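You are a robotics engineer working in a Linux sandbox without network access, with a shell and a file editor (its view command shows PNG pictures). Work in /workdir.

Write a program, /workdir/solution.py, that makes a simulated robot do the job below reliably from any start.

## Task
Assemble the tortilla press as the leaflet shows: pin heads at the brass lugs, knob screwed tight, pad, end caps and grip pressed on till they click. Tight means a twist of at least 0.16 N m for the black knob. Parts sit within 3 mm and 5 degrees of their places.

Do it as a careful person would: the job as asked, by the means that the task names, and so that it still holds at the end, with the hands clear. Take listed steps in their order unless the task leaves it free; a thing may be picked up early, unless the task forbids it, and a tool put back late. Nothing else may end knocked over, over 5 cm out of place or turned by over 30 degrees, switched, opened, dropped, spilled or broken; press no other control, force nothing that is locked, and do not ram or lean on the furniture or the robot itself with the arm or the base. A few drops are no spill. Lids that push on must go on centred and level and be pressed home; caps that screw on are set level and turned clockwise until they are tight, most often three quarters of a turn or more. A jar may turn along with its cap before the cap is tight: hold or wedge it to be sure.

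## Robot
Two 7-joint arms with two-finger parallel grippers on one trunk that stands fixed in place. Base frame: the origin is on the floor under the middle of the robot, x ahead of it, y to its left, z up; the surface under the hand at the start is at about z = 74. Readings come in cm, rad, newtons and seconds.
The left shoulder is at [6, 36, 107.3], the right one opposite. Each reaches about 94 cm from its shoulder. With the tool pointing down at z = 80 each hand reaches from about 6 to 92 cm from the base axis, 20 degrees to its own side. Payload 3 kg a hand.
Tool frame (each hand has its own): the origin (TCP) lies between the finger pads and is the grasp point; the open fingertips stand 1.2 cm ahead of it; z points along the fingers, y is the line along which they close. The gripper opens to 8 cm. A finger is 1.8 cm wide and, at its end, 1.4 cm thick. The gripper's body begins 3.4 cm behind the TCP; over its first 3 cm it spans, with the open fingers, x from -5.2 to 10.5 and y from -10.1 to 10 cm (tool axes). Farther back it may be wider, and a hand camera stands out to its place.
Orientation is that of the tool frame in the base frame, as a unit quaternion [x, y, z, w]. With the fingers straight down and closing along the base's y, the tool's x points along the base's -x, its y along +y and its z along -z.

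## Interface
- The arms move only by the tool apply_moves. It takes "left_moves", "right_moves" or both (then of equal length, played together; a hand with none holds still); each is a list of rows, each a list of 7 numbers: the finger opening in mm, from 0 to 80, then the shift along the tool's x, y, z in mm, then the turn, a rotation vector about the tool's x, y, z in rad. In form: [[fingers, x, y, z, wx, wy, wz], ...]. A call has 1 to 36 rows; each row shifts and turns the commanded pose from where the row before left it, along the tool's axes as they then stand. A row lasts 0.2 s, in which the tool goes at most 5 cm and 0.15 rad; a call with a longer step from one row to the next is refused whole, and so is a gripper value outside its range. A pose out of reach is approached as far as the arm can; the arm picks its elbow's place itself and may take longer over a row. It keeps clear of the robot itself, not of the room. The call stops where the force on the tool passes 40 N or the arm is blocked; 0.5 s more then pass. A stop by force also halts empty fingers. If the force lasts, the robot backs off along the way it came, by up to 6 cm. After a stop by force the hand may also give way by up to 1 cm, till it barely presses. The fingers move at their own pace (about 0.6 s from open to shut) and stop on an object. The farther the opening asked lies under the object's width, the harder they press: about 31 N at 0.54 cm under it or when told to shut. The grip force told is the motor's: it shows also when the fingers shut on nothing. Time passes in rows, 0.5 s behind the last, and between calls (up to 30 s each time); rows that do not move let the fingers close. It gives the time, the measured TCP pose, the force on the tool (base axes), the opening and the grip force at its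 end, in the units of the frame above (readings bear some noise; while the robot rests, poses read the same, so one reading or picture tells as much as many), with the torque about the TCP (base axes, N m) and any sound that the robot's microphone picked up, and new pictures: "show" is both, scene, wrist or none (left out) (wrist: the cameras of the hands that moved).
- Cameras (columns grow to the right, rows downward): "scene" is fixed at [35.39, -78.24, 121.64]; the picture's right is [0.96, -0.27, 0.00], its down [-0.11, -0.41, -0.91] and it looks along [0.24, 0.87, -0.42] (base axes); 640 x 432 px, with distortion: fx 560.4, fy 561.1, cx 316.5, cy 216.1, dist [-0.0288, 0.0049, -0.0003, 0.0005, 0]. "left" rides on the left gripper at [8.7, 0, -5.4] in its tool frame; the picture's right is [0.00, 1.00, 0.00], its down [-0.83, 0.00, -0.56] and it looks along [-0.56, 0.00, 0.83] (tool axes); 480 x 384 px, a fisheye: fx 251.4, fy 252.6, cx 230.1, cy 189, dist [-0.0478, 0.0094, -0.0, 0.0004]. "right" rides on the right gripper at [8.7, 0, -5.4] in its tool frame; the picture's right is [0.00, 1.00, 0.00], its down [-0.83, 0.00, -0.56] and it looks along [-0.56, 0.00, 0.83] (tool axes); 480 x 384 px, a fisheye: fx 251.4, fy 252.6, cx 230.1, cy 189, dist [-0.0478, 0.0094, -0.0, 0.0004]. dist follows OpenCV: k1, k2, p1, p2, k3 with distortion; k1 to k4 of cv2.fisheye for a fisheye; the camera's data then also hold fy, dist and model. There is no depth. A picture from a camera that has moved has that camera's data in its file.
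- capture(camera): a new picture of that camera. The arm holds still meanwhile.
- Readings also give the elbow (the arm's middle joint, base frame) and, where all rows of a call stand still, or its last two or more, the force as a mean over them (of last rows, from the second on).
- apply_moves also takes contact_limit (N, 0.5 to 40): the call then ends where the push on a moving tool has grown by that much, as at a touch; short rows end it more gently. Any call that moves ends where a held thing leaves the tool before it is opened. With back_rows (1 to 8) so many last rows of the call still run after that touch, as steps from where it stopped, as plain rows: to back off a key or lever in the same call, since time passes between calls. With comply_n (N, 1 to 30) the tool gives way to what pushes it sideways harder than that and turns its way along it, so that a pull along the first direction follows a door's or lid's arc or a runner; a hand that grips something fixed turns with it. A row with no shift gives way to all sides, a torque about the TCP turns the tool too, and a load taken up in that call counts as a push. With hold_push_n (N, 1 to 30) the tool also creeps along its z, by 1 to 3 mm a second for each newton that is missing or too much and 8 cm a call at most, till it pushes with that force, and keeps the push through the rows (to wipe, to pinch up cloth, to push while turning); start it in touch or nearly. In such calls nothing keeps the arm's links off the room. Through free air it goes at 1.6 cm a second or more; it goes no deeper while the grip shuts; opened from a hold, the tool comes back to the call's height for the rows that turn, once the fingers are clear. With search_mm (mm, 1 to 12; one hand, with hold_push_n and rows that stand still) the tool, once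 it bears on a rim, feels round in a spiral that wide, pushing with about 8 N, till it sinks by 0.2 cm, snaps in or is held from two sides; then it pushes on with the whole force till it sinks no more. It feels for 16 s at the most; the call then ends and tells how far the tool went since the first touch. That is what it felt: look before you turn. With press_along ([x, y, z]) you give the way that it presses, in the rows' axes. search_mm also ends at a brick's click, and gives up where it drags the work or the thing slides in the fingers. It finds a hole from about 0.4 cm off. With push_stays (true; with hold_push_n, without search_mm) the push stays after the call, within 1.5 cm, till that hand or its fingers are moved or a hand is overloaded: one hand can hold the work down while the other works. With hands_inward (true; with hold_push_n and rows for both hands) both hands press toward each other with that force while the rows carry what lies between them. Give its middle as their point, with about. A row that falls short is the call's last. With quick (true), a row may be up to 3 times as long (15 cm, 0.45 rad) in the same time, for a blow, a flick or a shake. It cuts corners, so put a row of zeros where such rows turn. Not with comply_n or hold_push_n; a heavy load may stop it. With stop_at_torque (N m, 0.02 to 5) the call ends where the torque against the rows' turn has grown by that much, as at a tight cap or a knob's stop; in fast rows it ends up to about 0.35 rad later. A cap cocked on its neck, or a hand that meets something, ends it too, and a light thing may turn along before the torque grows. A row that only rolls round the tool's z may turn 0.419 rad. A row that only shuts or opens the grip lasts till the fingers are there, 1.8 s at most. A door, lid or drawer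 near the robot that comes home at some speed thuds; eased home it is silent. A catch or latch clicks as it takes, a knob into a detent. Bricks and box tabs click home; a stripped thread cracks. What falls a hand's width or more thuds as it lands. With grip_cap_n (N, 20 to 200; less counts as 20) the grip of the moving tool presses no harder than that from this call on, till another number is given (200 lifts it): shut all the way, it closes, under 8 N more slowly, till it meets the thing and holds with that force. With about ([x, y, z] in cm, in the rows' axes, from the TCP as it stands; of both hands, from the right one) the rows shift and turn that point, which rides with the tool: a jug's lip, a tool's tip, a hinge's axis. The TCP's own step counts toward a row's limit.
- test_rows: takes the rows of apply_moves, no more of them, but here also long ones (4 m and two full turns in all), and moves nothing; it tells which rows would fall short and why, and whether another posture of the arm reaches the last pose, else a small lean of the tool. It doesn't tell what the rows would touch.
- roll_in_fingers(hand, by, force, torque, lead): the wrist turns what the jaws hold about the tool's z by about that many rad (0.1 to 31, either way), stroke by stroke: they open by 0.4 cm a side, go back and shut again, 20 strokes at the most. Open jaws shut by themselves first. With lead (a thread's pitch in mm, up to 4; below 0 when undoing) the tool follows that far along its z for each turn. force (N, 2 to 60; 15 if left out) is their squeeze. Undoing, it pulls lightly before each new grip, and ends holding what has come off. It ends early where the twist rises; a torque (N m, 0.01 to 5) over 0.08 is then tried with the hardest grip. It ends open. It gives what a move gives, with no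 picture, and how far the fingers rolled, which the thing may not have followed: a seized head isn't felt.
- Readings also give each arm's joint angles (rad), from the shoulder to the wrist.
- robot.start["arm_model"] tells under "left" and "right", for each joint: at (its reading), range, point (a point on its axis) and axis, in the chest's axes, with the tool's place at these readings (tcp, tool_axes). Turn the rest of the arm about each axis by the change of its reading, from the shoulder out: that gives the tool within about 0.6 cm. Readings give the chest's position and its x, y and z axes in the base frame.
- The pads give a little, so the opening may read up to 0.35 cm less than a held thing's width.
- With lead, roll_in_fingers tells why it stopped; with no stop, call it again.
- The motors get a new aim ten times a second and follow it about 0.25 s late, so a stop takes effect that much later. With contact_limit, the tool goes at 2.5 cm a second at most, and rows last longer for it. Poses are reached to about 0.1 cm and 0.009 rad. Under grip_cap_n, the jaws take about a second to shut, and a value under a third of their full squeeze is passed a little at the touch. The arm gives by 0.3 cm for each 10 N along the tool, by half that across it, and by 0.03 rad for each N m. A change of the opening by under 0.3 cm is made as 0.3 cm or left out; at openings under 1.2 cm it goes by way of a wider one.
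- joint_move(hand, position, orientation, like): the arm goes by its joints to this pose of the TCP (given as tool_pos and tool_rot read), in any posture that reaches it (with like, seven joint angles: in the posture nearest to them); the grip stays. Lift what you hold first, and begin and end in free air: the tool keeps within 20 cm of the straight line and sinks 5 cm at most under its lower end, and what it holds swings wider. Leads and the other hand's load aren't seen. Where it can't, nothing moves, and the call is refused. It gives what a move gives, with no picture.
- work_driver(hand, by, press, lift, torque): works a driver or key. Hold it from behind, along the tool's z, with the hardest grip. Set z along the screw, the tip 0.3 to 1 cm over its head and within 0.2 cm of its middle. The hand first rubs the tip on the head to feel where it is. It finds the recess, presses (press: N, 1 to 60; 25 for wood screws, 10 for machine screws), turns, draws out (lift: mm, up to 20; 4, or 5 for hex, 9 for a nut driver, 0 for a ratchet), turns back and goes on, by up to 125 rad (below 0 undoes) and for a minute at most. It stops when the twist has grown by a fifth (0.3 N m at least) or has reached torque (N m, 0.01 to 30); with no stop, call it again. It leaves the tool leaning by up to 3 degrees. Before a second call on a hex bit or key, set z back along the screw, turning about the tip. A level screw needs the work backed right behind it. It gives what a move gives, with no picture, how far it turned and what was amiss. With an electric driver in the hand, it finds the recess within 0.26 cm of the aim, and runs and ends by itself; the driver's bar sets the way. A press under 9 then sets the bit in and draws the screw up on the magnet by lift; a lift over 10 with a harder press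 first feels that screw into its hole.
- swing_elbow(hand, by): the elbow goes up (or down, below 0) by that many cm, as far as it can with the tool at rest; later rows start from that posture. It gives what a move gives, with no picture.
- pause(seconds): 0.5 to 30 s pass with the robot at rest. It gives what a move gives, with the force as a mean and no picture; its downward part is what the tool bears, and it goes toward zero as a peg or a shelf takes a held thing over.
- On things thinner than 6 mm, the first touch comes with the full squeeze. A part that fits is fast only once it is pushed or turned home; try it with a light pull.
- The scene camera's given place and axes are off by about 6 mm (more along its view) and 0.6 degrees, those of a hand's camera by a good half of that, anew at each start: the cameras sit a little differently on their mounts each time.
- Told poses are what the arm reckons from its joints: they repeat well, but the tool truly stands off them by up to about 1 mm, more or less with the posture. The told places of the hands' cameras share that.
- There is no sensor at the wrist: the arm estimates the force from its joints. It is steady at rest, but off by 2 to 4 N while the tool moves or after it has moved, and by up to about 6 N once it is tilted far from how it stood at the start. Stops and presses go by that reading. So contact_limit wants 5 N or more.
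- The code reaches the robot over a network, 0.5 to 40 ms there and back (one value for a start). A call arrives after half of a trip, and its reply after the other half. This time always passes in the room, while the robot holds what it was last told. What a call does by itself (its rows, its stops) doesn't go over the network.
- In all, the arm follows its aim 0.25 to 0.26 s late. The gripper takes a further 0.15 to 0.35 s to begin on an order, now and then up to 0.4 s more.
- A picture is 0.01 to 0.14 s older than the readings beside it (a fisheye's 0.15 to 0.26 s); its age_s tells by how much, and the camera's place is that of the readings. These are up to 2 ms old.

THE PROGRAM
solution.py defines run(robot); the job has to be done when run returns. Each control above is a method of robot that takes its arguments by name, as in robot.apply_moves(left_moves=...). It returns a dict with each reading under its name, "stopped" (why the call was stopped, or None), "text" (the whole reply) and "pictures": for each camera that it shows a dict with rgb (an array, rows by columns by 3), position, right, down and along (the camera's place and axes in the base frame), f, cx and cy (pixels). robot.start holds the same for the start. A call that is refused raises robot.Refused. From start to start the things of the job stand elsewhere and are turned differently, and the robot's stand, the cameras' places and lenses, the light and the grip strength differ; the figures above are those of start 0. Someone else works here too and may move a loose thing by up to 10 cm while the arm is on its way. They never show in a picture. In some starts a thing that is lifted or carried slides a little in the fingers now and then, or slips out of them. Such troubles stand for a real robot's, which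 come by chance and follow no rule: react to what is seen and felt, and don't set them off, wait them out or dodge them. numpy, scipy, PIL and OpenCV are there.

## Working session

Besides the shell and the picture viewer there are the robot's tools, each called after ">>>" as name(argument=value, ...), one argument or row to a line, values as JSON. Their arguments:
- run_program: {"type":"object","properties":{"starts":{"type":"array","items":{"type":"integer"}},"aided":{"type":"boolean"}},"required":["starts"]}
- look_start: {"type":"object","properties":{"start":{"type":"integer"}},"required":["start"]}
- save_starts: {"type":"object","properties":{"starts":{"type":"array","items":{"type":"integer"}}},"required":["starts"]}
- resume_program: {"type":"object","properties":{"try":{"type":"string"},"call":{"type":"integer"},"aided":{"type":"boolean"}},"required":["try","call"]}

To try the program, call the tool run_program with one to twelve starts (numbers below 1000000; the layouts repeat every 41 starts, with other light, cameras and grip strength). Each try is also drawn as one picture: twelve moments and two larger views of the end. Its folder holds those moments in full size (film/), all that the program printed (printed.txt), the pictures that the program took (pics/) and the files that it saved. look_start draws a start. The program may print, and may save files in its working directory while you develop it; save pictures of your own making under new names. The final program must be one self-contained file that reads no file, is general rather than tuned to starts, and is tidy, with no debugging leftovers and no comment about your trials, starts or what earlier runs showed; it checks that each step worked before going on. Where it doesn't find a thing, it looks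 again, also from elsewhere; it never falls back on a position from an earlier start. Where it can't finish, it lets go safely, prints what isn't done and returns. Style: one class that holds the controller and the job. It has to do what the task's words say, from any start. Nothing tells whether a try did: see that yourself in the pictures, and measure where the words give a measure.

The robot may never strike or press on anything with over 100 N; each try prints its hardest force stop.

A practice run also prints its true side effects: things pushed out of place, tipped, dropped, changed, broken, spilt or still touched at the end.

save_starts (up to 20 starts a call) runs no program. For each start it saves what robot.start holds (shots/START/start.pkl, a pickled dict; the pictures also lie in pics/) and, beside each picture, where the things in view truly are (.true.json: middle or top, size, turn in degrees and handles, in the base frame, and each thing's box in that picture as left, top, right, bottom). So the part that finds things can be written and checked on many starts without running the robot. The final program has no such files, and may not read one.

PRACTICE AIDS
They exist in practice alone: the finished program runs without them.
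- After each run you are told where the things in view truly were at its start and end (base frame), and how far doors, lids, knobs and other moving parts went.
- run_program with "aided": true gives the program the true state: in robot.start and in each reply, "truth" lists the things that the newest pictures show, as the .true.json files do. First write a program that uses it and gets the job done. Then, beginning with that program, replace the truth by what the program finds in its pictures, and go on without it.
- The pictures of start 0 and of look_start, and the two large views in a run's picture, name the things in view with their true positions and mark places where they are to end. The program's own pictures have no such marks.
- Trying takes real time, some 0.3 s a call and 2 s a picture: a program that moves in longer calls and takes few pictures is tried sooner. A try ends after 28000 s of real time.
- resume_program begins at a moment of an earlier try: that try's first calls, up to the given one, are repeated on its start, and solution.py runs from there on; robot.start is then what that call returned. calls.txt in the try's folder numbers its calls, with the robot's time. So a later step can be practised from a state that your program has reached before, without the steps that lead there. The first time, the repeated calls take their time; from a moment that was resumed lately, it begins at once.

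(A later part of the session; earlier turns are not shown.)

```bash
cd /workdir; ls; wc src/*.py; cat mk.sh; cat src/a_geometry.py
```

```text
dev
lg
m0.png
m1.png
mk.sh
pics
py
runs
shots
solution.py
src
src_033
start0
tab.py
  254  1835 13214 src/a_geometry.py
  237  1800 13843 src/b_seeing.py
  200  1541 10837 src/c_planning.py
  721  4259 38982 src/d_job.py
 1412  9435 76876 total
#!/bin/bash
# ./mk.sh        -> clean solution.py ;  ./mk.sh dev [tail] -> with recorder ; always refreshes dev/sol.py for offline use
cd /workdir
cat src/*.py > dev/sol.py
if [ "$1" = dev ]; then cat dev/sol.py dev/tail.py ${2:+dev/$2.py} > solution.py; elif [ "$1" = clean ]; then cp dev/sol.py solution.py; fi
"""Assembles the tortilla press in the leaflet's order, guided by the two hand cameras.

Lengths are in cm and angles in degrees; a pose is a 4 x 4 matrix. Parts are found by fitting
their edges to the pictures. A step that goes wrong raises RuntimeError and is taken up again.
"""
from itertools import product
from types import SimpleNamespace

import cv2
import numpy as np
from numpy.linalg import inv, norm
from scipy.spatial.transform import Rotation

X, Y, Z = range(3)


# ---------------------------------------------------------------- poses and solids

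def unit(v):
    return v / (norm(v, axis=-1, keepdims=True) + 1e-12)


def shift(x=0.0, y=0.0, z=0.0):
    pose = np.eye(4)
    pose[:3, 3] = x, y, z
    return pose


def twist(vector):
    """The pose made of a shift and a rotation vector in rad."""
    pose = shift(*vector[:3])
    pose[:3, :3] = Rotation.from_rotvec(vector[3:]).as_matrix()
    return pose


def untwist(pose):
    return np.r_[pose[:3, 3], Rotation.from_matrix(pose[:3, :3]).as_rotvec()]


def turn(axis, degrees):
    return twist(np.eye(6)[3 + axis] * np.radians(degrees))


def carry(pose, points):
    """Points of a frame in its parent's; a stack of poses gives a stack of point sets."""
    return np.asarray(points) @ pose[..., :3, :3].swapaxes(-1, -2) + (pose[:3, 3] if pose.ndim == 2 else pose[..., None, :3, 3])


def heading(pose):
    return np.degrees(np.arctan2(-pose[..., 0, 1], pose[..., 1, 1]))


def level(pose, height):
    """An upright pose over the same spot that is turned the same way."""
    return shift(*pose[:2, 3], height) @ turn(Z, heading(pose))


def apart(a, b):
    return norm(a[:2, 3] - b[:2, 3])


def circle(radius, n, centre=(0, 0), phase=0.0):
    angles = (np.arange(n) + phase) * 2 * np.pi / n
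    return np.array(centre) + radius * np.column_stack([np.cos(angles), np.sin(angles)])


def loft(axis, *sections):
    """A convex solid through (height, outline) sections that are stacked along an axis."""
    return np.array([np.insert(np.array(outline, float), axis, h, axis=1) for h, outline in sections])


def rectangle(x0, x1, y0, y1):
    return [(x0, y0), (x1, y0), (x1, y1), (x0, y1)]


def prism(axis, outline, low, high):
    return loft(axis, (low, outline), (high, outline))


def box(x0, x1, y0, y1, z0, z1):
    return prism(Z, rectangle(x0, x1, y0, y1), z0, z1)


def lathe(axis, profile, n=24, centre=(0, 0)):
    return loft(axis, *[(h, circle(radius, n, centre)) for h, radius in profile])


def ring(axis, height, facing, radius, centre=(0, 0), n=16):
    """A round mark on a face, such as the rim of a hole."""
    return loft(axis, (height + 0.03 * facing, circle(radius, n, centre)))[0], np.eye(3)[axis] * facing


def make_shape(solids, rings=(), step=0.25):
    """Points along all edges, with the faces that meet there, and the solids' bounding planes. Very long edges
    count less, or they would drown out a part's ends."""
    edges, planes = [], []
    for index, solid in enumerate(solids):
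        following = np.roll(solid, -1, axis=1)
        middles = (solid[:-1] + following[1:]) / 2
        sides = unit(np.cross(following[1:] - solid[:-1], solid[1:] - following[:-1]))
        sides *= np.sign(((middles - solid.mean((0, 1))) * sides).sum(-1))[..., None]
        end = unit(np.cross(solid[0, 1] - solid[0, 0], solid[0, 2] - solid[0, 1]))
        end *= np.sign(end @ (solid[-1, 0] - solid[0, 0]))
        faces = np.concatenate([0 * sides[:1] - end, sides, 0 * sides[:1] + end])
        edges += [(solid, following, faces[:-1], faces[1:], index),
                  (solid[:-1], solid[1:], sides, np.roll(sides, 1, axis=1), index)]
        normals = np.vstack([-end, end, sides.reshape(-1, 3)])
        planes.append((normals, (normals * np.vstack([solid[0, 0], solid[-1, 0], middles.reshape(-1, 3)])).sum(1)))
    edges += [(rim, np.roll(rim, -1, axis=0), 0 * rim + facing, 0 * rim + facing, -1) for rim, facing in rings]
    start, stop, front, back = (np.vstack([edge[k].reshape(-1, 3) for edge in edges]) for k in range(4))
    owner = np.concatenate([np.full(edge[0].size // 3, edge[4]) for edge in edges])
    length = norm(stop - start, axis=1)
    count = np.maximum(1, np.round(length / step)).astype(int)
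    of = np.repeat(np.arange(len(start)), count)
    along = np.concatenate([(np.arange(n) + 0.5) / n for n in count])
    centre = (start.min(0) + start.max(0)) / 2
    return SimpleNamespace(
        points=start[of] + (stop - start)[of] * along[:, None], tangent=unit(stop - start)[of],
        length=(length / count)[of], stress=np.where(length > 15, 0.25, 1)[of], front=front[of], back=back[of], owner=owner[of],
        crease=(((front * back).sum(1) < 0.8) | (owner < 0))[of], planes=planes, solids=solids, rings=rings, corners=start,
        centre=centre, radius=norm(start - centre, axis=1).max())


def hidden(shape, points, eye, owner=None, grow=0.02):
    """Which of the points the shape hides from the eye; all in the shape's own frame."""
    result = np.zeros(len(points), bool)
    if (norm(np.cross(unit(points - eye), shape.centre - eye), axis=1) < shape.radius + grow).any():
        for index, (normals, offsets) in enumerate(shape.planes):
            rate = (eye - points) @ normals.T + 1e-9
            crossing = (offsets + grow - points @ normals.T) / rate
            enters, leaves = np.where(rate < 0, crossing, 0).max(1, initial=0), np.where(rate > 0, crossing, 1).min(1, initial=1)
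            result |= (enters < leaves) & (owner != index)
    return result


def finger_shape(opening):
    """Both fingers in the tool frame."""
    def section(side, inner, outer):
        return rectangle(-0.9, 0.9, side * (opening / 2 + inner), side * (opening / 2 + outer))
    pieces = (-0.6, (0, 1.45), 0.9, (0, 1.45)), (-2.2, (1.7, 3), -0.6, (0.7, 1.7)), (-3.4, (1.7, 3.1), -2.2, (1.7, 3))
    return make_shape([loft(Z, (low, section(side, *below)), (high, section(side, *above)))
                       for side in (-1, 1) for low, below, high, above in pieces], step=0.6)


# The edges of the open fingers that stand out best in the hand's own camera.
FINGER_EDGES = make_shape([], [(np.array(ends) * [1, side, 1], unit(np.array([1, 0, -1]))) for side in (-1, 1) for ends in (
    [(0.9, 4.12, 0.89), (0.9, 5.31, 0.89)], [(0.9, 4.91, -0.45), (0.9, 4.91, 0.75)], [(0.9, 5.42, -0.4), (0.9, 5.42, 0.75)],
    [(-0.86, 4.12, -0.59), (-0.86, 4.72, -0.59)], [(-0.66, 4.82, -0.59), (0.7, 4.82, -0.59)])])


# ---------------------------------------------------------------- the kit

TABLE, BOARD = 74.0, 75.4                # heights of the table top and of the board's top
BOARD_HALF = np.array([18.0, 41.0])
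SLAB = make_shape([box(-18, 18, -41, 41, TABLE - BOARD, 0)], step=1.0)
LUG, LUG_SIDE = 10.4, 2.12               # a lug's distance from the base's middle, and its outer face
SHORT, TALL = shift(-LUG, 0, 3.85), shift(LUG, 0, 6.6)
STUD = (-2.0, -5.2)
UPRIGHT = np.eye(4)
DOWN = turn(Y, 180)                      # the tool pointing down, its camera toward -x

# How a part's colour stands out from wood, as weights of log(G), log(R/G) and log(G/B).
RED, BLACK, WHITE = (0, 2.5, 0), (-1.5, 0, -0.5), (1, -1, -3)
STEEL, BROWN = (0, -2, -4), (-2, 3, 0)


def lugs_shape():
    solids, rings = [box(LUG - 0.75, LUG + 0.75, -0.86, 0.86, 2.15, 5.77)], []
    for x, _, z in (SHORT[:3, 3], TALL[:3, 3]):
        solids.append(box(np.sign(x) * 8, x + np.sign(x) * 1.18, -LUG_SIDE, LUG_SIDE, 1.2, 2.15))
        arch = [(x - 1.18, 2.15), (x + 1.18, 2.15), *circle(1.18, 24, (x, z + 0.03))[:13]]
        for side in (-1, 1):
            solids.append(prism(Y, arch, side * 0.86, side * LUG_SIDE))
            rings += [ring(Y, side * LUG_SIDE, side, 0.43, (x, z)), ring(Y, side * 0.86, -side, 0.43, (x, z))]
    return make_shape(solids, rings)


LUGS, DISC = lugs_shape(), make_shape([lathe(Z, [(1.2, 8.49), (2.15, 8.49)], 72)], [ring(Z, 2.38, 1, 8.23, n=72)])


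def lid_shape():
    solids = [lathe(Z, [(0, 8.46), (0.76, 8.46)], 72), lathe(Z, [(0.76, 7.42), (1, 7.42)], 72),
              box(-7, 7, -0.8, 0.8, 1, 2.75), box(1 - LUG, -7, -0.8, 0.8, 1, 2.18),
              prism(Y, circle(1.1, 24, (-LUG, 1.45)), -0.8, 0.8), lathe(Z, [(1, 0.3), (2.15, 0.3)], 16, STUD)]
    solids += [box(x - 0.22, x + 0.22, -0.8, 0.8, 2.75, 3.0) for x in (-2.33, 1.35)]
    return make_shape(solids, [ring(Y, side * 0.8, side, 0.43, (-LUG, 1.45)) for side in (-1, 1)])


def kind(shape, colour, outline, posts, rests, grasp=(0, 0, 0), width=0.0, yaws=(0, 180), even=False):
    """A kind of part. outline: its length and width from above; posts: (x, y, radius, top) of upright
    cylinders that hold it; rests: (height, roll, pitch) of the ways it may lie, the wanted one first;
    grasp: where the TCP takes it, width: the opening then, and yaws: the hand's turns on it, the best
    first; even: whether it is the same for all those turns."""
    return SimpleNamespace(
        shape=shape, colour=np.array(colour, np.float32), outline=outline, posts=np.array(posts, float), width=width,
        rests=[shift(z=height) @ turn(X, roll) @ turn(Y, pitch) for height, roll, pitch in rests], even=even,
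        grasps=np.array([shift(*grasp) @ turn(Z, yaw) @ DOWN for yaw in yaws]))


KINDS = {
    "base": kind(make_shape(LUGS.solids + DISC.solids, LUGS.rings + DISC.rings), STEEL, (16, 16),
                 [(0, 0, 8.5, 2.4)] + [(x, y, 1.7, z + 1.2) for x, _, z in (SHORT[:3, 3], TALL[:3, 3]) for y in (-1, 1)],
                 [(0, 0, 0)]),
    "lid": kind(lid_shape(), RED, (16, 16), [(0, 0, 8.5, 1)] + [(x, 0, 1.3, 3) for x in np.linspace(-LUG, 6, 6)],
                [(0, 0, 0)], (-0.6, 0, 2.3), 1.6),
    "pin": kind(make_shape([lathe(X, [(-1.12, 0.78), (-0.98, 0.89), (0, 0.89)]), lathe(X, [(0, 0.35), (5.33, 0.35), (5.77, 0.18)])]),
                STEEL, (7.4, 1.2), [(-0.5, 0, 1.1, 0.9), (2, 0, 0.8, 0.4), (4.8, 0, 1, 0.4)],
                [(1.6, 0, 0), (0.9, 0, 5.6)], (-0.95, 0, 0.62), 1.7),
    "cap": kind(make_shape([prism(X, circle(0.89, 6), -0.88, 0.88)], [ring(X, 0.88, 1, 0.4)], 0.15),
                BLACK, (2.1, 2.1), [(0, 0, 1.3, 0.8)], [(0.8, 0, 0), (0.9, 0, 90), (0.9, 0, -90)],
                (-0.15, 0, 0.68), 1.72, (180,)),
    "pad": kind(make_shape([box(-1.5, 1.5, -1.15, 1.15, 1.25, 1.8), box(-1.5, 1.5, -1.15, -0.85, 0, 1.25),
                            box(-1.5, 1.5, 0.85, 1.15, 0, 1.25)], step=0.2),
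                WHITE, (3, 3), [(0, 0, 1.9, 1.8)], [(0, 0, 0), (1.15, 90, 0), (1.8, 180, 0), (1.5, 0, 90)],
                (0, 0, 1.7), 2.25, even=True),
    "knob": kind(make_shape([lathe(Z, [(0.8, 1.55), (2.58, 1.55), (2.8, 1.4)]), lathe(Z, [(0, 1.0), (0.8, 1.0)])],
                            [ring(Z, 0, -1, 0.35)]),
                 BLACK, (3.4, 3.4), [(0, 0, 1.7, 2.8)], [(0, 0, 0), (1.57, 90, 0), (2.8, 180, 0)],
                 (0, 0, 2.0), 3.17, range(0, 360, 45), even=True),
    "lever": kind(make_shape([box(-7.4, 11.4, -0.8, 0.8, -0.8, 0.8), lathe(X, [(-11.4, 0.3), (-11, 0.55), (-7.4, 0.55)])],
                             [ring(Y, side * 0.8, side, 0.43, (LUG, 0)) for side in (-1, 1)]),
                  STEEL, (23, 1.8), [(x, 0, 1.1, 0.8) for x in np.linspace(-10.6, 10.6, 13)], [(0.8, 0, 0), (0.8, 90, 0)],
                  (3.0, 0, 0.55), 1.58),
    "grip": kind(make_shape([prism(X, circle(1.407, 8, phase=0.5), -4.25, 4.25)], [ring(X, 4.25, 1, 0.6)]),
                 BROWN, (8.8, 2.8), [(x, 0, 1.5, 1.3) for x in (-3.2, -1.1, 1.1, 3.2)], [(1.3, 0, 0), (4.25, 0, 90), (4.25, 0, -90)],
                 (0.5, 0, 0.3), 2.57),
}
CRADLE = np.array([(1.0, 0, 1.2, 0.2), (4.3, 0, 1.2, 0.2)])     # the posts on which a pin waits


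def step(name, host, seat, way, entry, joint):
    """A step of the leaflet: the part goes along way, in its own axes, to the seat on its host. It first meets
    the host entry cm before that; joint is that place. seat and joint are in the base's frame."""
    return SimpleNamespace(name=name, kind=KINDS[name], host=host, seat=seat, way=np.array(way), entry=entry, joint=joint)


def hinge(lug, roll):
    """The steps for a pin and its cap. Both are rolled about their axis, which keeps the fingers off the lid's rim."""
    return [step("pin", "base", lug @ shift(y=-LUG_SIDE) @ turn(Y, roll) @ turn(Z, 90), AHEAD, 5.8, lug),
            step("cap", "base", lug @ shift(0, 3.51, -0.07) @ turn(Y, roll) @ turn(Z, -90), AHEAD, 1.05, lug)]


AHEAD, BELOW = (1, 0, 0), (0, 0, -1)
LID, LEVER = shift(z=2.4), shift(z=6.6)
STEPS = [step("lid", "base", LID, BELOW, 2.3, SHORT),
         *hinge(SHORT, -7),
         step("pad", "lid", LID @ shift(-0.5, 0, 1.48), BELOW, 1.55, LID @ shift(-0.5, 0, 2.7)),
         step("knob", "lid", LID @ shift(*STUD, 1.45), BELOW, 0.6, LID @ shift(*STUD, 2)),
         step("lever", "base", LEVER, BELOW, 2.0, TALL),
         *hinge(TALL, 0),
         step("grip", "lever", LEVER @ shift(-11.65), AHEAD, 4.0, LEVER @ shift(-11.4))]
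PLAY = {"lid": (4, 0, 2.7), "lever": (-6, 0, 0.4)}      # the parts that can swing a little, and where to pinch them
BEHIND_HEAD = -9.9                       # how far before its seat a cap is when it has passed the pin's head
BACKSTOP = shift(LUG + 2.25, 0, 6.0)     # where a second hand stands behind the tall lugs
```

```bash
cd /workdir; cat src/b_seeing.py
```

```text
# ---------------------------------------------------------------- seeing

# How far a part may be from its guessed pose: cm along, then degrees about, three axes.
LYING, STANDING = (1, 1, 0.002, 0.01, 0.01, 8), (0.4, 0.4, 0.002, 0.01, 0.01, 0.6)
SWINGING, HELD = (0.2, 0.1, 0.002, 0.01, 0.01, 1.5), (0.03, 0.05, 0.3, 1, 3, 0.5)
# The share of its edges by which a part counts as found: a small one, one on its seat, a big one.
SEEN, SHOWING, GLIMPSED = 0.36, 0.3, 0.25


def make_view(picture, camera, screens, hand):
    """A hand camera's picture, ready for measuring. screens are the (shape, pose) pairs that stand in its way."""
    rgb = picture["rgb"].astype(np.float32)
    red, green, blue = cv2.split(np.log(cv2.GaussianBlur(rgb, (0, 0), 0.8) + 6))
    return SimpleNamespace(
        camera=camera, focal=np.array([picture["f"], picture["fy"]]), bend=[*picture["dist"][::-1], 1],
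        centre=np.array([picture["cx"], picture["cy"]]), tints=cv2.merge([green, red - green, green - blue]),
        tones=cv2.GaussianBlur(np.sqrt(rgb + 8) * 16, (0, 0), 0.6), screens=list(screens), hand=hand, flows={})


def project(view, pose, points):
    """The pixels of points that are given in the frame pose."""
    points = carry(inv(view.camera) @ pose, points)
    radius = np.hypot(points[..., :1], points[..., 1:2]) + 1e-9
    angle = np.arctan2(radius, points[..., 2:])
    return points[..., :2] * angle * np.polyval(view.bend, angle ** 2) / radius * view.focal + view.centre


def in_frame(view, pixels):
    """Which pixels lie in the lens's circle and clear of the gripper's body."""
    offset = pixels - view.centre
    return ((norm(offset, axis=-1) < 232) & (offset[..., 1] < 168 - offset[..., 0] ** 2 / 1000)
            & (pixels.min(-1) > 5) & (pixels[..., 0] < view.tones.shape[1] - 6))


def sample(image, pixels, how=cv2.INTER_LINEAR):
    return cv2.remap(image, pixels.astype(np.float32), None, how)


def cover(view, bodies, margin):
    """A mask of the pixels that the placed shapes take up."""
    mask = np.zeros(view.tones.shape[:2], np.uint8)
    for shape, pose in bodies:
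        pixels = project(view, pose, shape.points).clip(-2000, 2000).astype(np.int32)
        for solid in range(len(shape.planes)):
            cv2.fillConvexPoly(mask, cv2.convexHull(pixels[shape.owner == solid]), 1)
    return cv2.dilate(mask, np.ones((2 * margin + 1,) * 2, np.uint8))


def outline(view, shape, pose, others=()):
    """The edge points of a placed shape that a view shows, with their pixels, normals and weights."""
    eye = carry(inv(pose), view.camera[:3, 3])
    ray = unit(eye - shape.points)
    front, back = (ray * shape.front).sum(1), (ray * shape.back).sum(1)
    rim = front * back < 0
    index = np.flatnonzero(rim | (shape.crease & (np.minimum(front, back) > 0.15)))
    index = index[in_frame(view, project(view, pose, shape.points[index]))]
    index = index[~hidden(shape, shape.points[index], eye, shape.owner[index])]
    for other, other_pose in [*view.screens, *others]:
        relative = inv(other_pose) @ pose
        index = index[~hidden(other, carry(relative, shape.points[index]), carry(relative, eye), grow=0.06)]
    points = shape.points[index]
    pixels = project(view, pose, points)
    stroke = project(view, pose, points + shape.tangent[index] * shape.length[index, None]) - pixels
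    return SimpleNamespace(points=points, pixels=pixels, normals=unit(stroke[:, ::-1] * [-1, 1]),
                           weights=norm(stroke, axis=1) * shape.stress[index] * np.where(rim[index], 1, 0.5))


def agreement(view, pixels, normals, blur):
    """From -1 to 1: how clearly the picture has an edge with these normals at these pixels."""
    if blur not in view.flows:
        smooth = cv2.GaussianBlur(view.tones, (0, 0), blur)
        across, down = cv2.Sobel(smooth, -1, 1, 0), cv2.Sobel(smooth, -1, 0, 1)
        xx, yy, xy = (across * across).sum(2), (down * down).sum(2), (across * down).sum(2)
        view.flows[blur] = cv2.merge([xx - yy, 2 * xy]) / (xx + yy + 6 * np.median(xx + yy))[..., None]
    doubled = np.column_stack([normals[:, 0] ** 2 - normals[:, 1] ** 2, 2 * normals.prod(1)])
    return (sample(view.flows[blur], pixels) * doubled).sum(-1)


def snap(view, edge, reach):
    """How far along its normal each edge point finds the picture's edge, and how clear that is."""
    steps = np.arange(-reach - 1, reach + 1.1, 0.5)
    line = edge.pixels[:, None] + steps[:, None] * edge.normals[:, None]
    beside = edge.normals[:, None, ::-1] * [-1, 1]
    profile = sum(sample(view.tones, line + k * beside, cv2.INTER_CUBIC) for k in (-1, 0, 1))
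    slope = norm(profile[:, 2:] - profile[:, :-2], axis=2)
    before, here, after, steps = slope[:, :-2], slope[:, 1:-1], slope[:, 2:], steps[2:-2]
    merit = ((here >= before) & (here > after)) * np.sqrt(here) * np.exp(-(steps / reach) ** 2)
    best = np.arange(len(merit)), merit.argmax(1)
    offset = steps[best[1]] + (before - after)[best] / np.minimum((before - 2 * here + after)[best], -1e-3) / 4
    found = edge.pixels + offset[:, None] * edge.normals
    return offset, agreement(view, found[None], edge.normals, 0.7)[0].clip(0) * (merit[best] > 0)


def adjust(views, shape, place, spread, others=(), reaches=(6, 4, 3, 2, 2)):
    """Finds the values that lay a shape's edges on the pictures. place(values, k) is the shape's pose
    in view k; spread tells how far each value may plausibly lie from 0."""
    values, prior = np.zeros(len(spread)), np.diag(1 / np.square(spread))
    for reach in reaches:
        slopes, misses, weights = [np.zeros((0, len(spread)))], [[]], [[]]
        for k, view in enumerate(views):
            edge = outline(view, shape, place(values, k), others)
            if len(edge.points):
                offset, clarity = snap(view, edge, reach)
                moved = [project(view, place(values + step, k), edge.points) for step in np.eye(len(values)) * 1e-4]
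                slopes.append(((np.array(moved) - edge.pixels) * edge.normals).sum(2).T / 1e-4)
                misses.append(offset)
                weights.append(clarity * edge.weights / 12)
        slopes, misses, weights = np.vstack(slopes), np.concatenate(misses), np.concatenate(weights)
        change = np.zeros(len(values))
        for _ in range(5):
            trusted = slopes.T * weights / (1 + ((misses - slopes @ change) * 4 / reach) ** 2)
            change = np.linalg.solve(trusted @ slopes + prior, trusted @ misses - prior @ values)
        values += change
    return values


def judge(views, shape, pose, others=()):
    """A fit: the pose, the share of its edges that the pictures show, and the evidence for it."""
    found = length = 0.0
    for view in views:
        edge = outline(view, shape, pose, others)
        if len(edge.points):
            offset, clarity = snap(view, edge, 2)
            found += edge.weights @ (clarity * np.exp(-offset ** 2 / 3))
            length += edge.weights.sum()
    return SimpleNamespace(pose=pose, share=found / (length + 15), evidence=found - 0.3 * length)


def refine(views, shape, pose, spread, pivot=None, others=()):
    """The fit near a pose. spread refers to the frame pivot, or else to the room's axes at the shape's middle."""
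    pivot = shift(*carry(pose, shape.centre)) if pivot is None else pivot
    inner = inv(pivot) @ pose
    values = adjust(views, shape, lambda values, k: pivot @ twist(values) @ inner,
                    np.r_[spread[:3], np.radians(spread[3:])], others)
    return judge(views, shape, pivot @ twist(values) @ inner, others)


def refit(views, shape, pose, rivals, spread, pivot=None, others=(), margin=1.2):
    """The fit near a pose, unless one near a rival pose is better by a margin."""
    same, *moved = (refine(views, shape, start, spread, pivot, others) for start in (pose, *rivals))
    best = max(moved, key=lambda fit: fit.share)
    return best if best.share > max(margin * same.share, GLIMPSED) else same


def search(views, shape, poses, moves, others=()):
    """Each pose shifted by that of the moves which suits the pictures best; the most promising first."""
    results = []
    for pose in poses:
        total, length = np.zeros(len(moves)), 15.0
        for view in views:
            edge = outline(view, shape, pose, others)
            if len(edge.points):
                slopes = np.array([project(view, shift(*step) @ pose, edge.points) - edge.pixels for step in np.eye(3) / 2])
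                blur = np.clip(round(0.2 * np.median(norm(slopes, axis=2).max(0)), 0), 1, 2)
                total += agreement(view, edge.pixels + np.tensordot(moves * 2, slopes, 1), edge.normals, blur) @ edge.weights
                length += edge.weights.sum()
        results.append((total.max() / length, shift(*moves[total.argmax()]) @ pose))
    return [pose for _, pose in sorted(results, key=lambda result: -result[0])]


def lattice(reach, step, axes=np.eye(3)[:2]):
    """Shifts on a grid that some axes span."""
    ticks = np.arange(-round(reach / step), round(reach / step) + 1) * step
    return np.array(list(product(ticks, repeat=len(axes)))) @ axes


def hunt(views, shape, pose, others):
    """The likeliest pose of a shape that may have been pushed a little."""
    centre = shift(*pose[:3, 3])
    turned = [centre @ turn(Z, yaw) @ inv(centre) @ pose for yaw in (0, -1.5, 1.5, -3, 3, -4.5, 4.5)]
    return search(views, shape, turned, lattice(1.2, 0.15), others)[0]


def fit_mount(picture, tool, hand):
    """How a camera truly sits in its tool's frame, judged by where it shows the open fingers."""
    told = np.eye(4)
    told[:3] = np.column_stack([picture[key] for key in ("right", "down", "along", "position")])
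    views = [make_view(picture, inv(tool) @ told, [], hand)]
    rough = search(views, FINGER_EDGES, [UPRIGHT], lattice(1.3, 0.1, np.diag([1, 0.7, 1.1])))[0]
    fit = refine(views, FINGER_EDGES, rough, (0.3, 0.3, 0.3, 0.25, 0.25, 0.25), views[0].camera)
    return SimpleNamespace(pose=inv(fit.pose) @ views[0].camera, share=fit.share)


def spots(views, kind, frame, half, step, bodies=()):
    """The likeliest places for a kind of part in the plane of a frame, by its colour and size from above."""
    grid = np.stack(np.meshgrid(*(np.arange(-h, h, step) for h in half), [0], indexing="ij"), -1)[:, :, 0]
    total, weight = np.zeros((2, *grid.shape[:2]))
    for view in views:
        pixels = project(view, frame, grid)
        clear = in_frame(view, pixels) & (sample(cover(view, [*view.screens, *bodies], 2), pixels, cv2.INTER_NEAREST) == 0)
        if clear.any():
            tint = sample(view.tints, pixels) @ kind.colour
            nearness = clear * (30 / norm(carry(frame, grid) - view.camera[:3, 3], axis=-1)) ** 6
            total += nearness * (tint - np.median(tint[clear]))
            weight += nearness
    known, top = (weight > 0).astype(np.float32), (total / (weight + 1e-9)).astype(np.float32)
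    length, width = kind.outline
    band = np.clip(width / 2, 0.8, 2.5)
    ticks = step * np.arange(-(count := int((np.hypot(length, width) / 2 + band) / step)), count + 1)
    offsets = np.stack(np.meshgrid(ticks, ticks, [0], indexing="ij"), -1)[:, :, 0]
    best = np.full(top.shape, -9.0)
    for yaw in np.linspace(0, 180, 1 + int(min(2 * (length - width) / band, 45)), endpoint=False):
        u, v, _ = carry(turn(Z, -yaw), offsets).transpose(2, 0, 1)
        past_end, past_side = np.abs(u) - length / 2, np.abs(v) - width / 2
        outside = np.hypot(u, v) - width / 2 if length == width else np.maximum(past_end, past_side)
        sector = np.where(past_end > past_side, u > 0, 2 + (v > 0))
        zones = [(outside <= 0) & (outside > -2 * band)] + [(outside > 0) & (outside < band) & (sector == k) for k in range(4)]
        amounts, shares = (np.array([cv2.filter2D(image, -1, zone / zone.sum(), borderType=cv2.BORDER_CONSTANT) for zone in zones])
                           for image in (top, known))
        means = amounts / np.maximum(shares, 0.3)
        best = np.maximum(best, (means[0] - (means[1:].max(0) + means[1:].mean(0)) / 2) * shares[0].clip(0, 0.6) / 0.6)
    size = 2 * int(min(max(width, 0.4 * length), 10) / step / 2 + 2) + 1
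    peaks = [tuple(peak) for peak in np.argwhere(best == cv2.dilate(best, np.ones((size, size))))]
    return sorted(((best[peak], carry(frame, grid[peak])) for peak in peaks), key=lambda spot: -spot[0])


def settle(views, kind, point, ground, others=()):
    """The best fit of a part that lies about at a point, among all its ways to lie and turn."""
    shape, starts = kind.shape, []
    eye = min((view.camera[:3, 3] for view in views), key=lambda eye: norm(eye - point))
    for rest, yaw in product(kind.rests, np.linspace(0, 360, int(max(18, 8 * min(shape.radius, 15))), endpoint=False)):
        lying = shift(z=ground) @ turn(Z, yaw) @ rest
        centre = carry(lying, shape.centre)
        starts.append(shift(*(eye + (point - eye) * (centre - eye)[Z] / (point - eye)[Z] - centre)) @ lying)
    reach = 1.1 + 0.12 * min(shape.radius, 15)
    likely = search(views, shape, starts, lattice(reach, reach / 7), others)
    fits = [refine(views, shape, pose, LYING, others=others) for pose in likely[:12 if shape.radius < 5 else 4]]
    best = max(fits, key=lambda fit: fit.evidence).pose
    if kind.outline[0] > 2 * kind.outline[1] and abs(best[Z, X]) < 0.5:
        middle = shift(*carry(best, shape.centre))
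        rolls = [turn(X, 90 * k) for k in range(1 + (kind is KINDS["lever"]))]
        ways = [middle @ turn(Z, yaw) @ inv(middle) @ best @ roll for yaw in (0, 180) for roll in rolls]
        ways = search(views, shape, ways, lattice(0.45 * shape.radius, 0.1, unit(best[:3, X] * [1, 1, 0])[None]), others)
        fits += [refine(views, shape, pose, LYING, others=others) for pose in ways]
    return max(fits, key=lambda fit: fit.evidence)
```

```bash
cd /workdir; cat src/c_planning.py
```

```text
# ---------------------------------------------------------------- reach and room

SIDE = {"left": 1, "right": -1}
OTHER = {"left": "right", "right": "left"}
SHOULDER = {hand: np.array([6.0, 36.0 * side, 107.3]) for hand, side in SIDE.items()}
PARK = {hand: shift(38, 36 * side, 103) @ DOWN for hand, side in SIDE.items()}
FLIPS = np.array([DOWN, turn(Z, 180) @ DOWN])
GAPE = 1.5                               # how much wider than a part the fingers come down on it
TOO_HARD = 10.0                          # the effort of a pose that can't be had


def arm_line(hand, tools):
    """From the shoulder to the wrist."""
    return tools[..., :3, 3] - 21 * tools[..., :3, 2] - SHOULDER[hand]


def bearing(hand, tools):
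    line = arm_line(hand, tools)
    return np.degrees(np.arctan2(line[..., 1], line[..., 0]))


def wrist_roll(hand, tools):
    """The last joint's turn from the middle of its range."""
    return (heading(tools) - bearing(hand, tools) + 45 * SIDE[hand] + 180) % 360 - 180


def posture(hand, tool):
    """Joint angles to aim at: the elbow up, and never farther out than the shoulder."""
    across = -SIDE[hand] * np.radians(bearing(hand, tool))
    swing = max(across, 0) * np.clip((norm(arm_line(hand, tool)) - 40) / 15, 0, 1)
    return [swing, 0, across - swing, 2, 0, 0.6, np.radians(SIDE[hand] * wrist_roll(hand, tool) - 45)]


def berth(hand, tools, others):
    """How far the other hand stays from this arm, seen from above; below 0 where they cross."""
    own, other = tools[..., :2, 3] - SHOULDER[hand][:2], others[..., :2, 3] - SHOULDER[hand][:2]
    way = unit(own)
    aside = SIDE[hand] * (way[..., 1] * other[..., 0] - way[..., 0] * other[..., 1])
    beyond = ((other - own) * way).sum(-1)
    return np.where(beyond > 0, np.hypot(aside, beyond), aside)


def hand_balls(opening):
    """(x, y, z, radius) of balls that stand for the gripper, its camera, its fingers and the wrist."""
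    return np.array([(0, y, -5.9, 2.5) for y in np.linspace(-7.6, 7.6, 5)] + [(-3, 0, -6.6, 2.4), (8.4, 0, -6.3, 2.4)]
                    + [(0, side * (opening / 2 + out), z, 1.1) for side in (-1, 1) for out, z in ((0.7, 0.1), (2.2, -2.2))]
                    + [(0, 0, -14, 5.5), (-8.8, 0, -21, 7)])


def price(*strains):
    """Turns strains, 0 at ease and 1 at a limit, into an effort."""
    strain = np.max(np.broadcast_arrays(0, *strains), axis=0)
    return np.where(strain > 1, TOO_HARD + 2 * strain, strain ** 2)


def effort(hand, tools, board, others=None):
    """How near tool poses come to the arm's limits, to the other arm and to the leaflet, which leans away
    behind the board."""
    others, wanted = (PARK[OTHER[hand]], 19) if others is None else (others, 21.5)
    reach = norm(arm_line(hand, tools), axis=-1)
    between = np.minimum(berth(hand, tools, others), berth(OTHER[hand], others, tools))
    balls = carry(inv(board) @ tools, hand_balls(0)[:7, :3])
    overhang = (balls[..., X] - 0.45 * balls[..., Z]).max(-1) - BOARD_HALF[X]
    roll = np.abs(wrist_roll(hand, tools))
    outward = np.degrees(np.arcsin((tools[..., :2, 2] * unit(arm_line(hand, tools)[..., :2])).sum(-1)))
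    return price((reach - 72) / 7, (38 - reach) / 8, (outward + 24 - reach) / 18, (roll - 120) / 32, roll / 600,
                 (wanted - between) / 5, (overhang + 2) / 2.5)


def within_reach(hand, tool):
    """A pose like this upright one that the arm takes with ease."""
    line = tool[:2, 3] - SHOULDER[hand][:2]
    tool = shift(*line * (np.clip(norm(line), 34, 75) / norm(line) - 1)) @ tool
    roll = wrist_roll(hand, tool)
    return tool @ turn(Z, roll - np.clip(roll, -145, 145))


def posts_at(posts, pose):
    """Posts in the parent frame of a pose; the pose may be tipped over."""
    tops = carry(pose, posts[:, [0, 1, 3]])[:, Z] + posts[:, 2] * norm(pose[Z, :2])
    return np.column_stack([carry(pose, posts[:, [0, 1, 3]] * [1, 1, 0.5])[:, :2], posts[:, 2], tops])


def crowding(tools, opening, posts):
    """The effort of keeping the hand clear of posts."""
    balls = hand_balls(opening)
    centres, gaps = carry(tools, balls[:, :3]), np.inf
    for x, y, radius, top in posts:
        aside, above = np.hypot(centres[..., X] - x, centres[..., Y] - y) - radius, centres[..., Z] - top
        gaps = np.minimum(gaps, np.hypot(aside.clip(0), above.clip(0)) + np.maximum(aside, above).clip(None, 0))
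    return price((1.2 - (gaps - balls[:, 3]).min(-1)) / 1.1)


def elbow_room(own, poses, posts):
    """The least gap, seen from above, between a part's posts at these poses and other posts."""
    centres, gaps = carry(poses, own[:, :3] * [1, 1, 0]), np.inf
    for x, y, radius, _ in posts:
        gaps = np.minimum(gaps, np.hypot(centres[..., X] - x, centres[..., Y] - y) - radius)
    return (gaps - own[:, 2]).min(-1)


def inset(board, points):
    """How far points lie inside the board's edge."""
    return (BOARD_HALF - np.abs(carry(inv(board), points)[..., :2])).min(-1)


def handles(part):
    """The ways to take a part just to move it, the best first. One that is small or lies wrong is pinched by its
    middle, across or along its top; or else by its top alone."""
    if part.kind.shape.radius > 3 and part.pose[Z, Z] > 0.9:
        return [part.kind]
    top, found = part.pose[:3, Z if abs(part.pose[Z, Z]) < 0.7 else Y], []
    for depth, yaw in product((1.7, -0.45), np.degrees(np.arctan2(top[Y], top[X])) + np.array([0, 90])):
        frame = inv(part.pose) @ shift(*carry(part.pose, part.kind.shape.centre)) @ turn(Z, yaw)
        corners = carry(inv(frame), part.kind.shape.corners)
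        hub = frame @ shift(0.25, 0, max(corners[:, Z].min() + 1.5, corners[:, Z].max() - depth))
        found.append(SimpleNamespace(grasps=hub @ FLIPS, width=np.ptp(corners[:, Y])))
    return [way for way in found if way.width < 6]


def stubbing(tools, opening, board):
    """Whether a fingertip or an end of the gripper would hit the board in reaching down beside it."""
    ends = np.array([(0.9, opening / 2 + 1.45, 1.2), (3, 10, -3.4)])
    corners = carry(tools, np.vstack([ends * (x, y, 1) for x, y in product((-1, 1), repeat=2)]))
    return ((inset(board, corners) > -0.2) & (corners[..., Z] < BOARD + 0.05)).any(-1)


def taking(kind, poses, board, posts, frames=UPRIGHT):
    """The efforts [..., hand, grasp] of picking a part up at these poses. The posts are given in frames."""
    tools, opening = poses[..., None, :, :] @ kind.grasps, kind.width + GAPE
    cramped = crowding(inv(frames)[..., None, :, :] @ tools, opening, posts) + price(2 * stubbing(tools, opening, board))
    return np.stack([effort(hand, tools, board) + cramped for hand in SIDE], -2)


def seating(step, presses, board):
    """The efforts [..., hand, grasp] of doing a step on the press at these poses."""
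    backs = BEHIND_HEAD if step.name == "cap" else 0, step.entry + 1.5
    ends = [presses[..., None, :, :] @ (step.seat @ shift(*-step.way * back) @ step.kind.grasps) for back in backs]
    efforts = []
    for hand in SIDE:
        efforts.append(np.maximum(*(effort(hand, tools, board) for tools in ends)))
        if step.name == "grip":
            stops = presses[..., None, :, :] @ (BACKSTOP @ FLIPS)
            efforts[-1] += effort(OTHER[hand], stops, board, ends[0][..., :1, :, :]).min(-1, keepdims=True)
    return np.stack(efforts, -2) + (0 if step.kind.even else 0.3 * np.arange(len(step.kind.grasps)))


def pairing(kind, take, seat):
    """The efforts [..., hand, grasp] of taking a part and seating it with that same hold."""
    return take + (seat.min(-1, keepdims=True) if kind.even else seat)


def job_effort(presses, board, loose, done):
    """The effort of the steps that aren't done, with the base at these poses; a part may be put down on the way
    and taken anew."""
    own = np.vstack([KINDS["base"].posts] + [posts_at(step.kind.posts, step.seat) for step in STEPS if step.way[Z]])
    total, waiting = 0.0, list(loose)
    for step in STEPS[done:]:
        seat = seating(step, presses, board)
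        part = next((part for part in waiting if part.name == step.name), None)
        if part is None:
            total += seat.min((-1, -2))
            continue
        waiting = [other for other in waiting if other is not part]
        take = taking(step.kind, level(part.pose, BOARD + step.kind.rests[0][Z, 3]), board, own, presses)
        handover = 4.0 if step.name == "lid" else 1.2
        total += np.minimum(pairing(step.kind, take, seat).min((-1, -2)), take.min((-1, -2)) + seat.min((-1, -2)) + handover)
    return total


def plan_drag(press, board, loose, posts, done):
    """The best way to move the base, if any is worth it: a hand lifts a free pair of lugs a little, swings the base
    about the far foot, pulls or pushes it along and swings it again. Gives the hand, its grasp and the poses.
    These end early in a long pull, as the lugs creep in the fingers."""
    angles, lengths, own = np.arange(7) * 15, np.arange(9) * 2.0, KINDS["base"].posts
    pulls = np.array([[shift(sign * length) for length in lengths] for sign in (1, -1)])
    least, plan = job_effort(press, board, loose, done), None
    bother = 2.5 if least < TOO_HARD else 0.2
    for lug in [SHORT] * (done == 0) + [TALL] * (done <= 6):
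        foot = shift(-lug[X, 3])
        swings = np.array([[foot @ turn(Z, sign * angle) @ inv(foot) for angle in angles] for sign in (1, -1)])
        poses = press @ swings[:, :, None, None, None, None] @ pulls[:, :, None, None] @ swings
        _, first, _, pull, _, second = np.indices(poses.shape[:-2])
        footing, room = inset(board, (poses @ foot)[..., :3, 3]), elbow_room(own, poses, posts)
        barred = (room < min(2.0, room.flat[0] - 0.1)) | (footing < np.where(first + second, 1.0, min(1.0, footing.flat[0])))
        standing = ~barred & (inset(board, carry(poses, [(-LUG, 0, 0), (LUG, 0, 0)])).min(-1) > 1.5)
        totals = np.full(barred.shape, np.inf)
        totals[standing] = job_effort(poses[standing], board, loose, done) + (bother + 0.08 * (first + pull + second))[standing]
        for hand, grasp in product(SIDE, shift(lug[X, 3], 0, lug[Z, 3] - 1.85) @ FLIPS):
            efforts = effort(hand, poses @ grasp, board) + TOO_HARD * barred
            worst = np.maximum(np.maximum(np.maximum.accumulate(efforts[:, :, :1, :1, :1, :1], 1),
                                          np.maximum.accumulate(efforts[..., :1, :1], 3)), np.maximum.accumulate(efforts, 5))
            costs = np.where(worst < TOO_HARD, totals + worst, np.inf)
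            if costs.min() < least:
                a, i, b, j, c, k = np.unravel_index(costs.argmin(), costs.shape)
                path = [*poses[a, :i, 0, 0, 0, 0], *poses[a, i, b, :j, 0, 0], *poses[a, i, b, j, c, :k + 1]]
                least, plan = costs.min(), (hand, grasp, path if j < 4 else path[:i + 4])
    return plan
```

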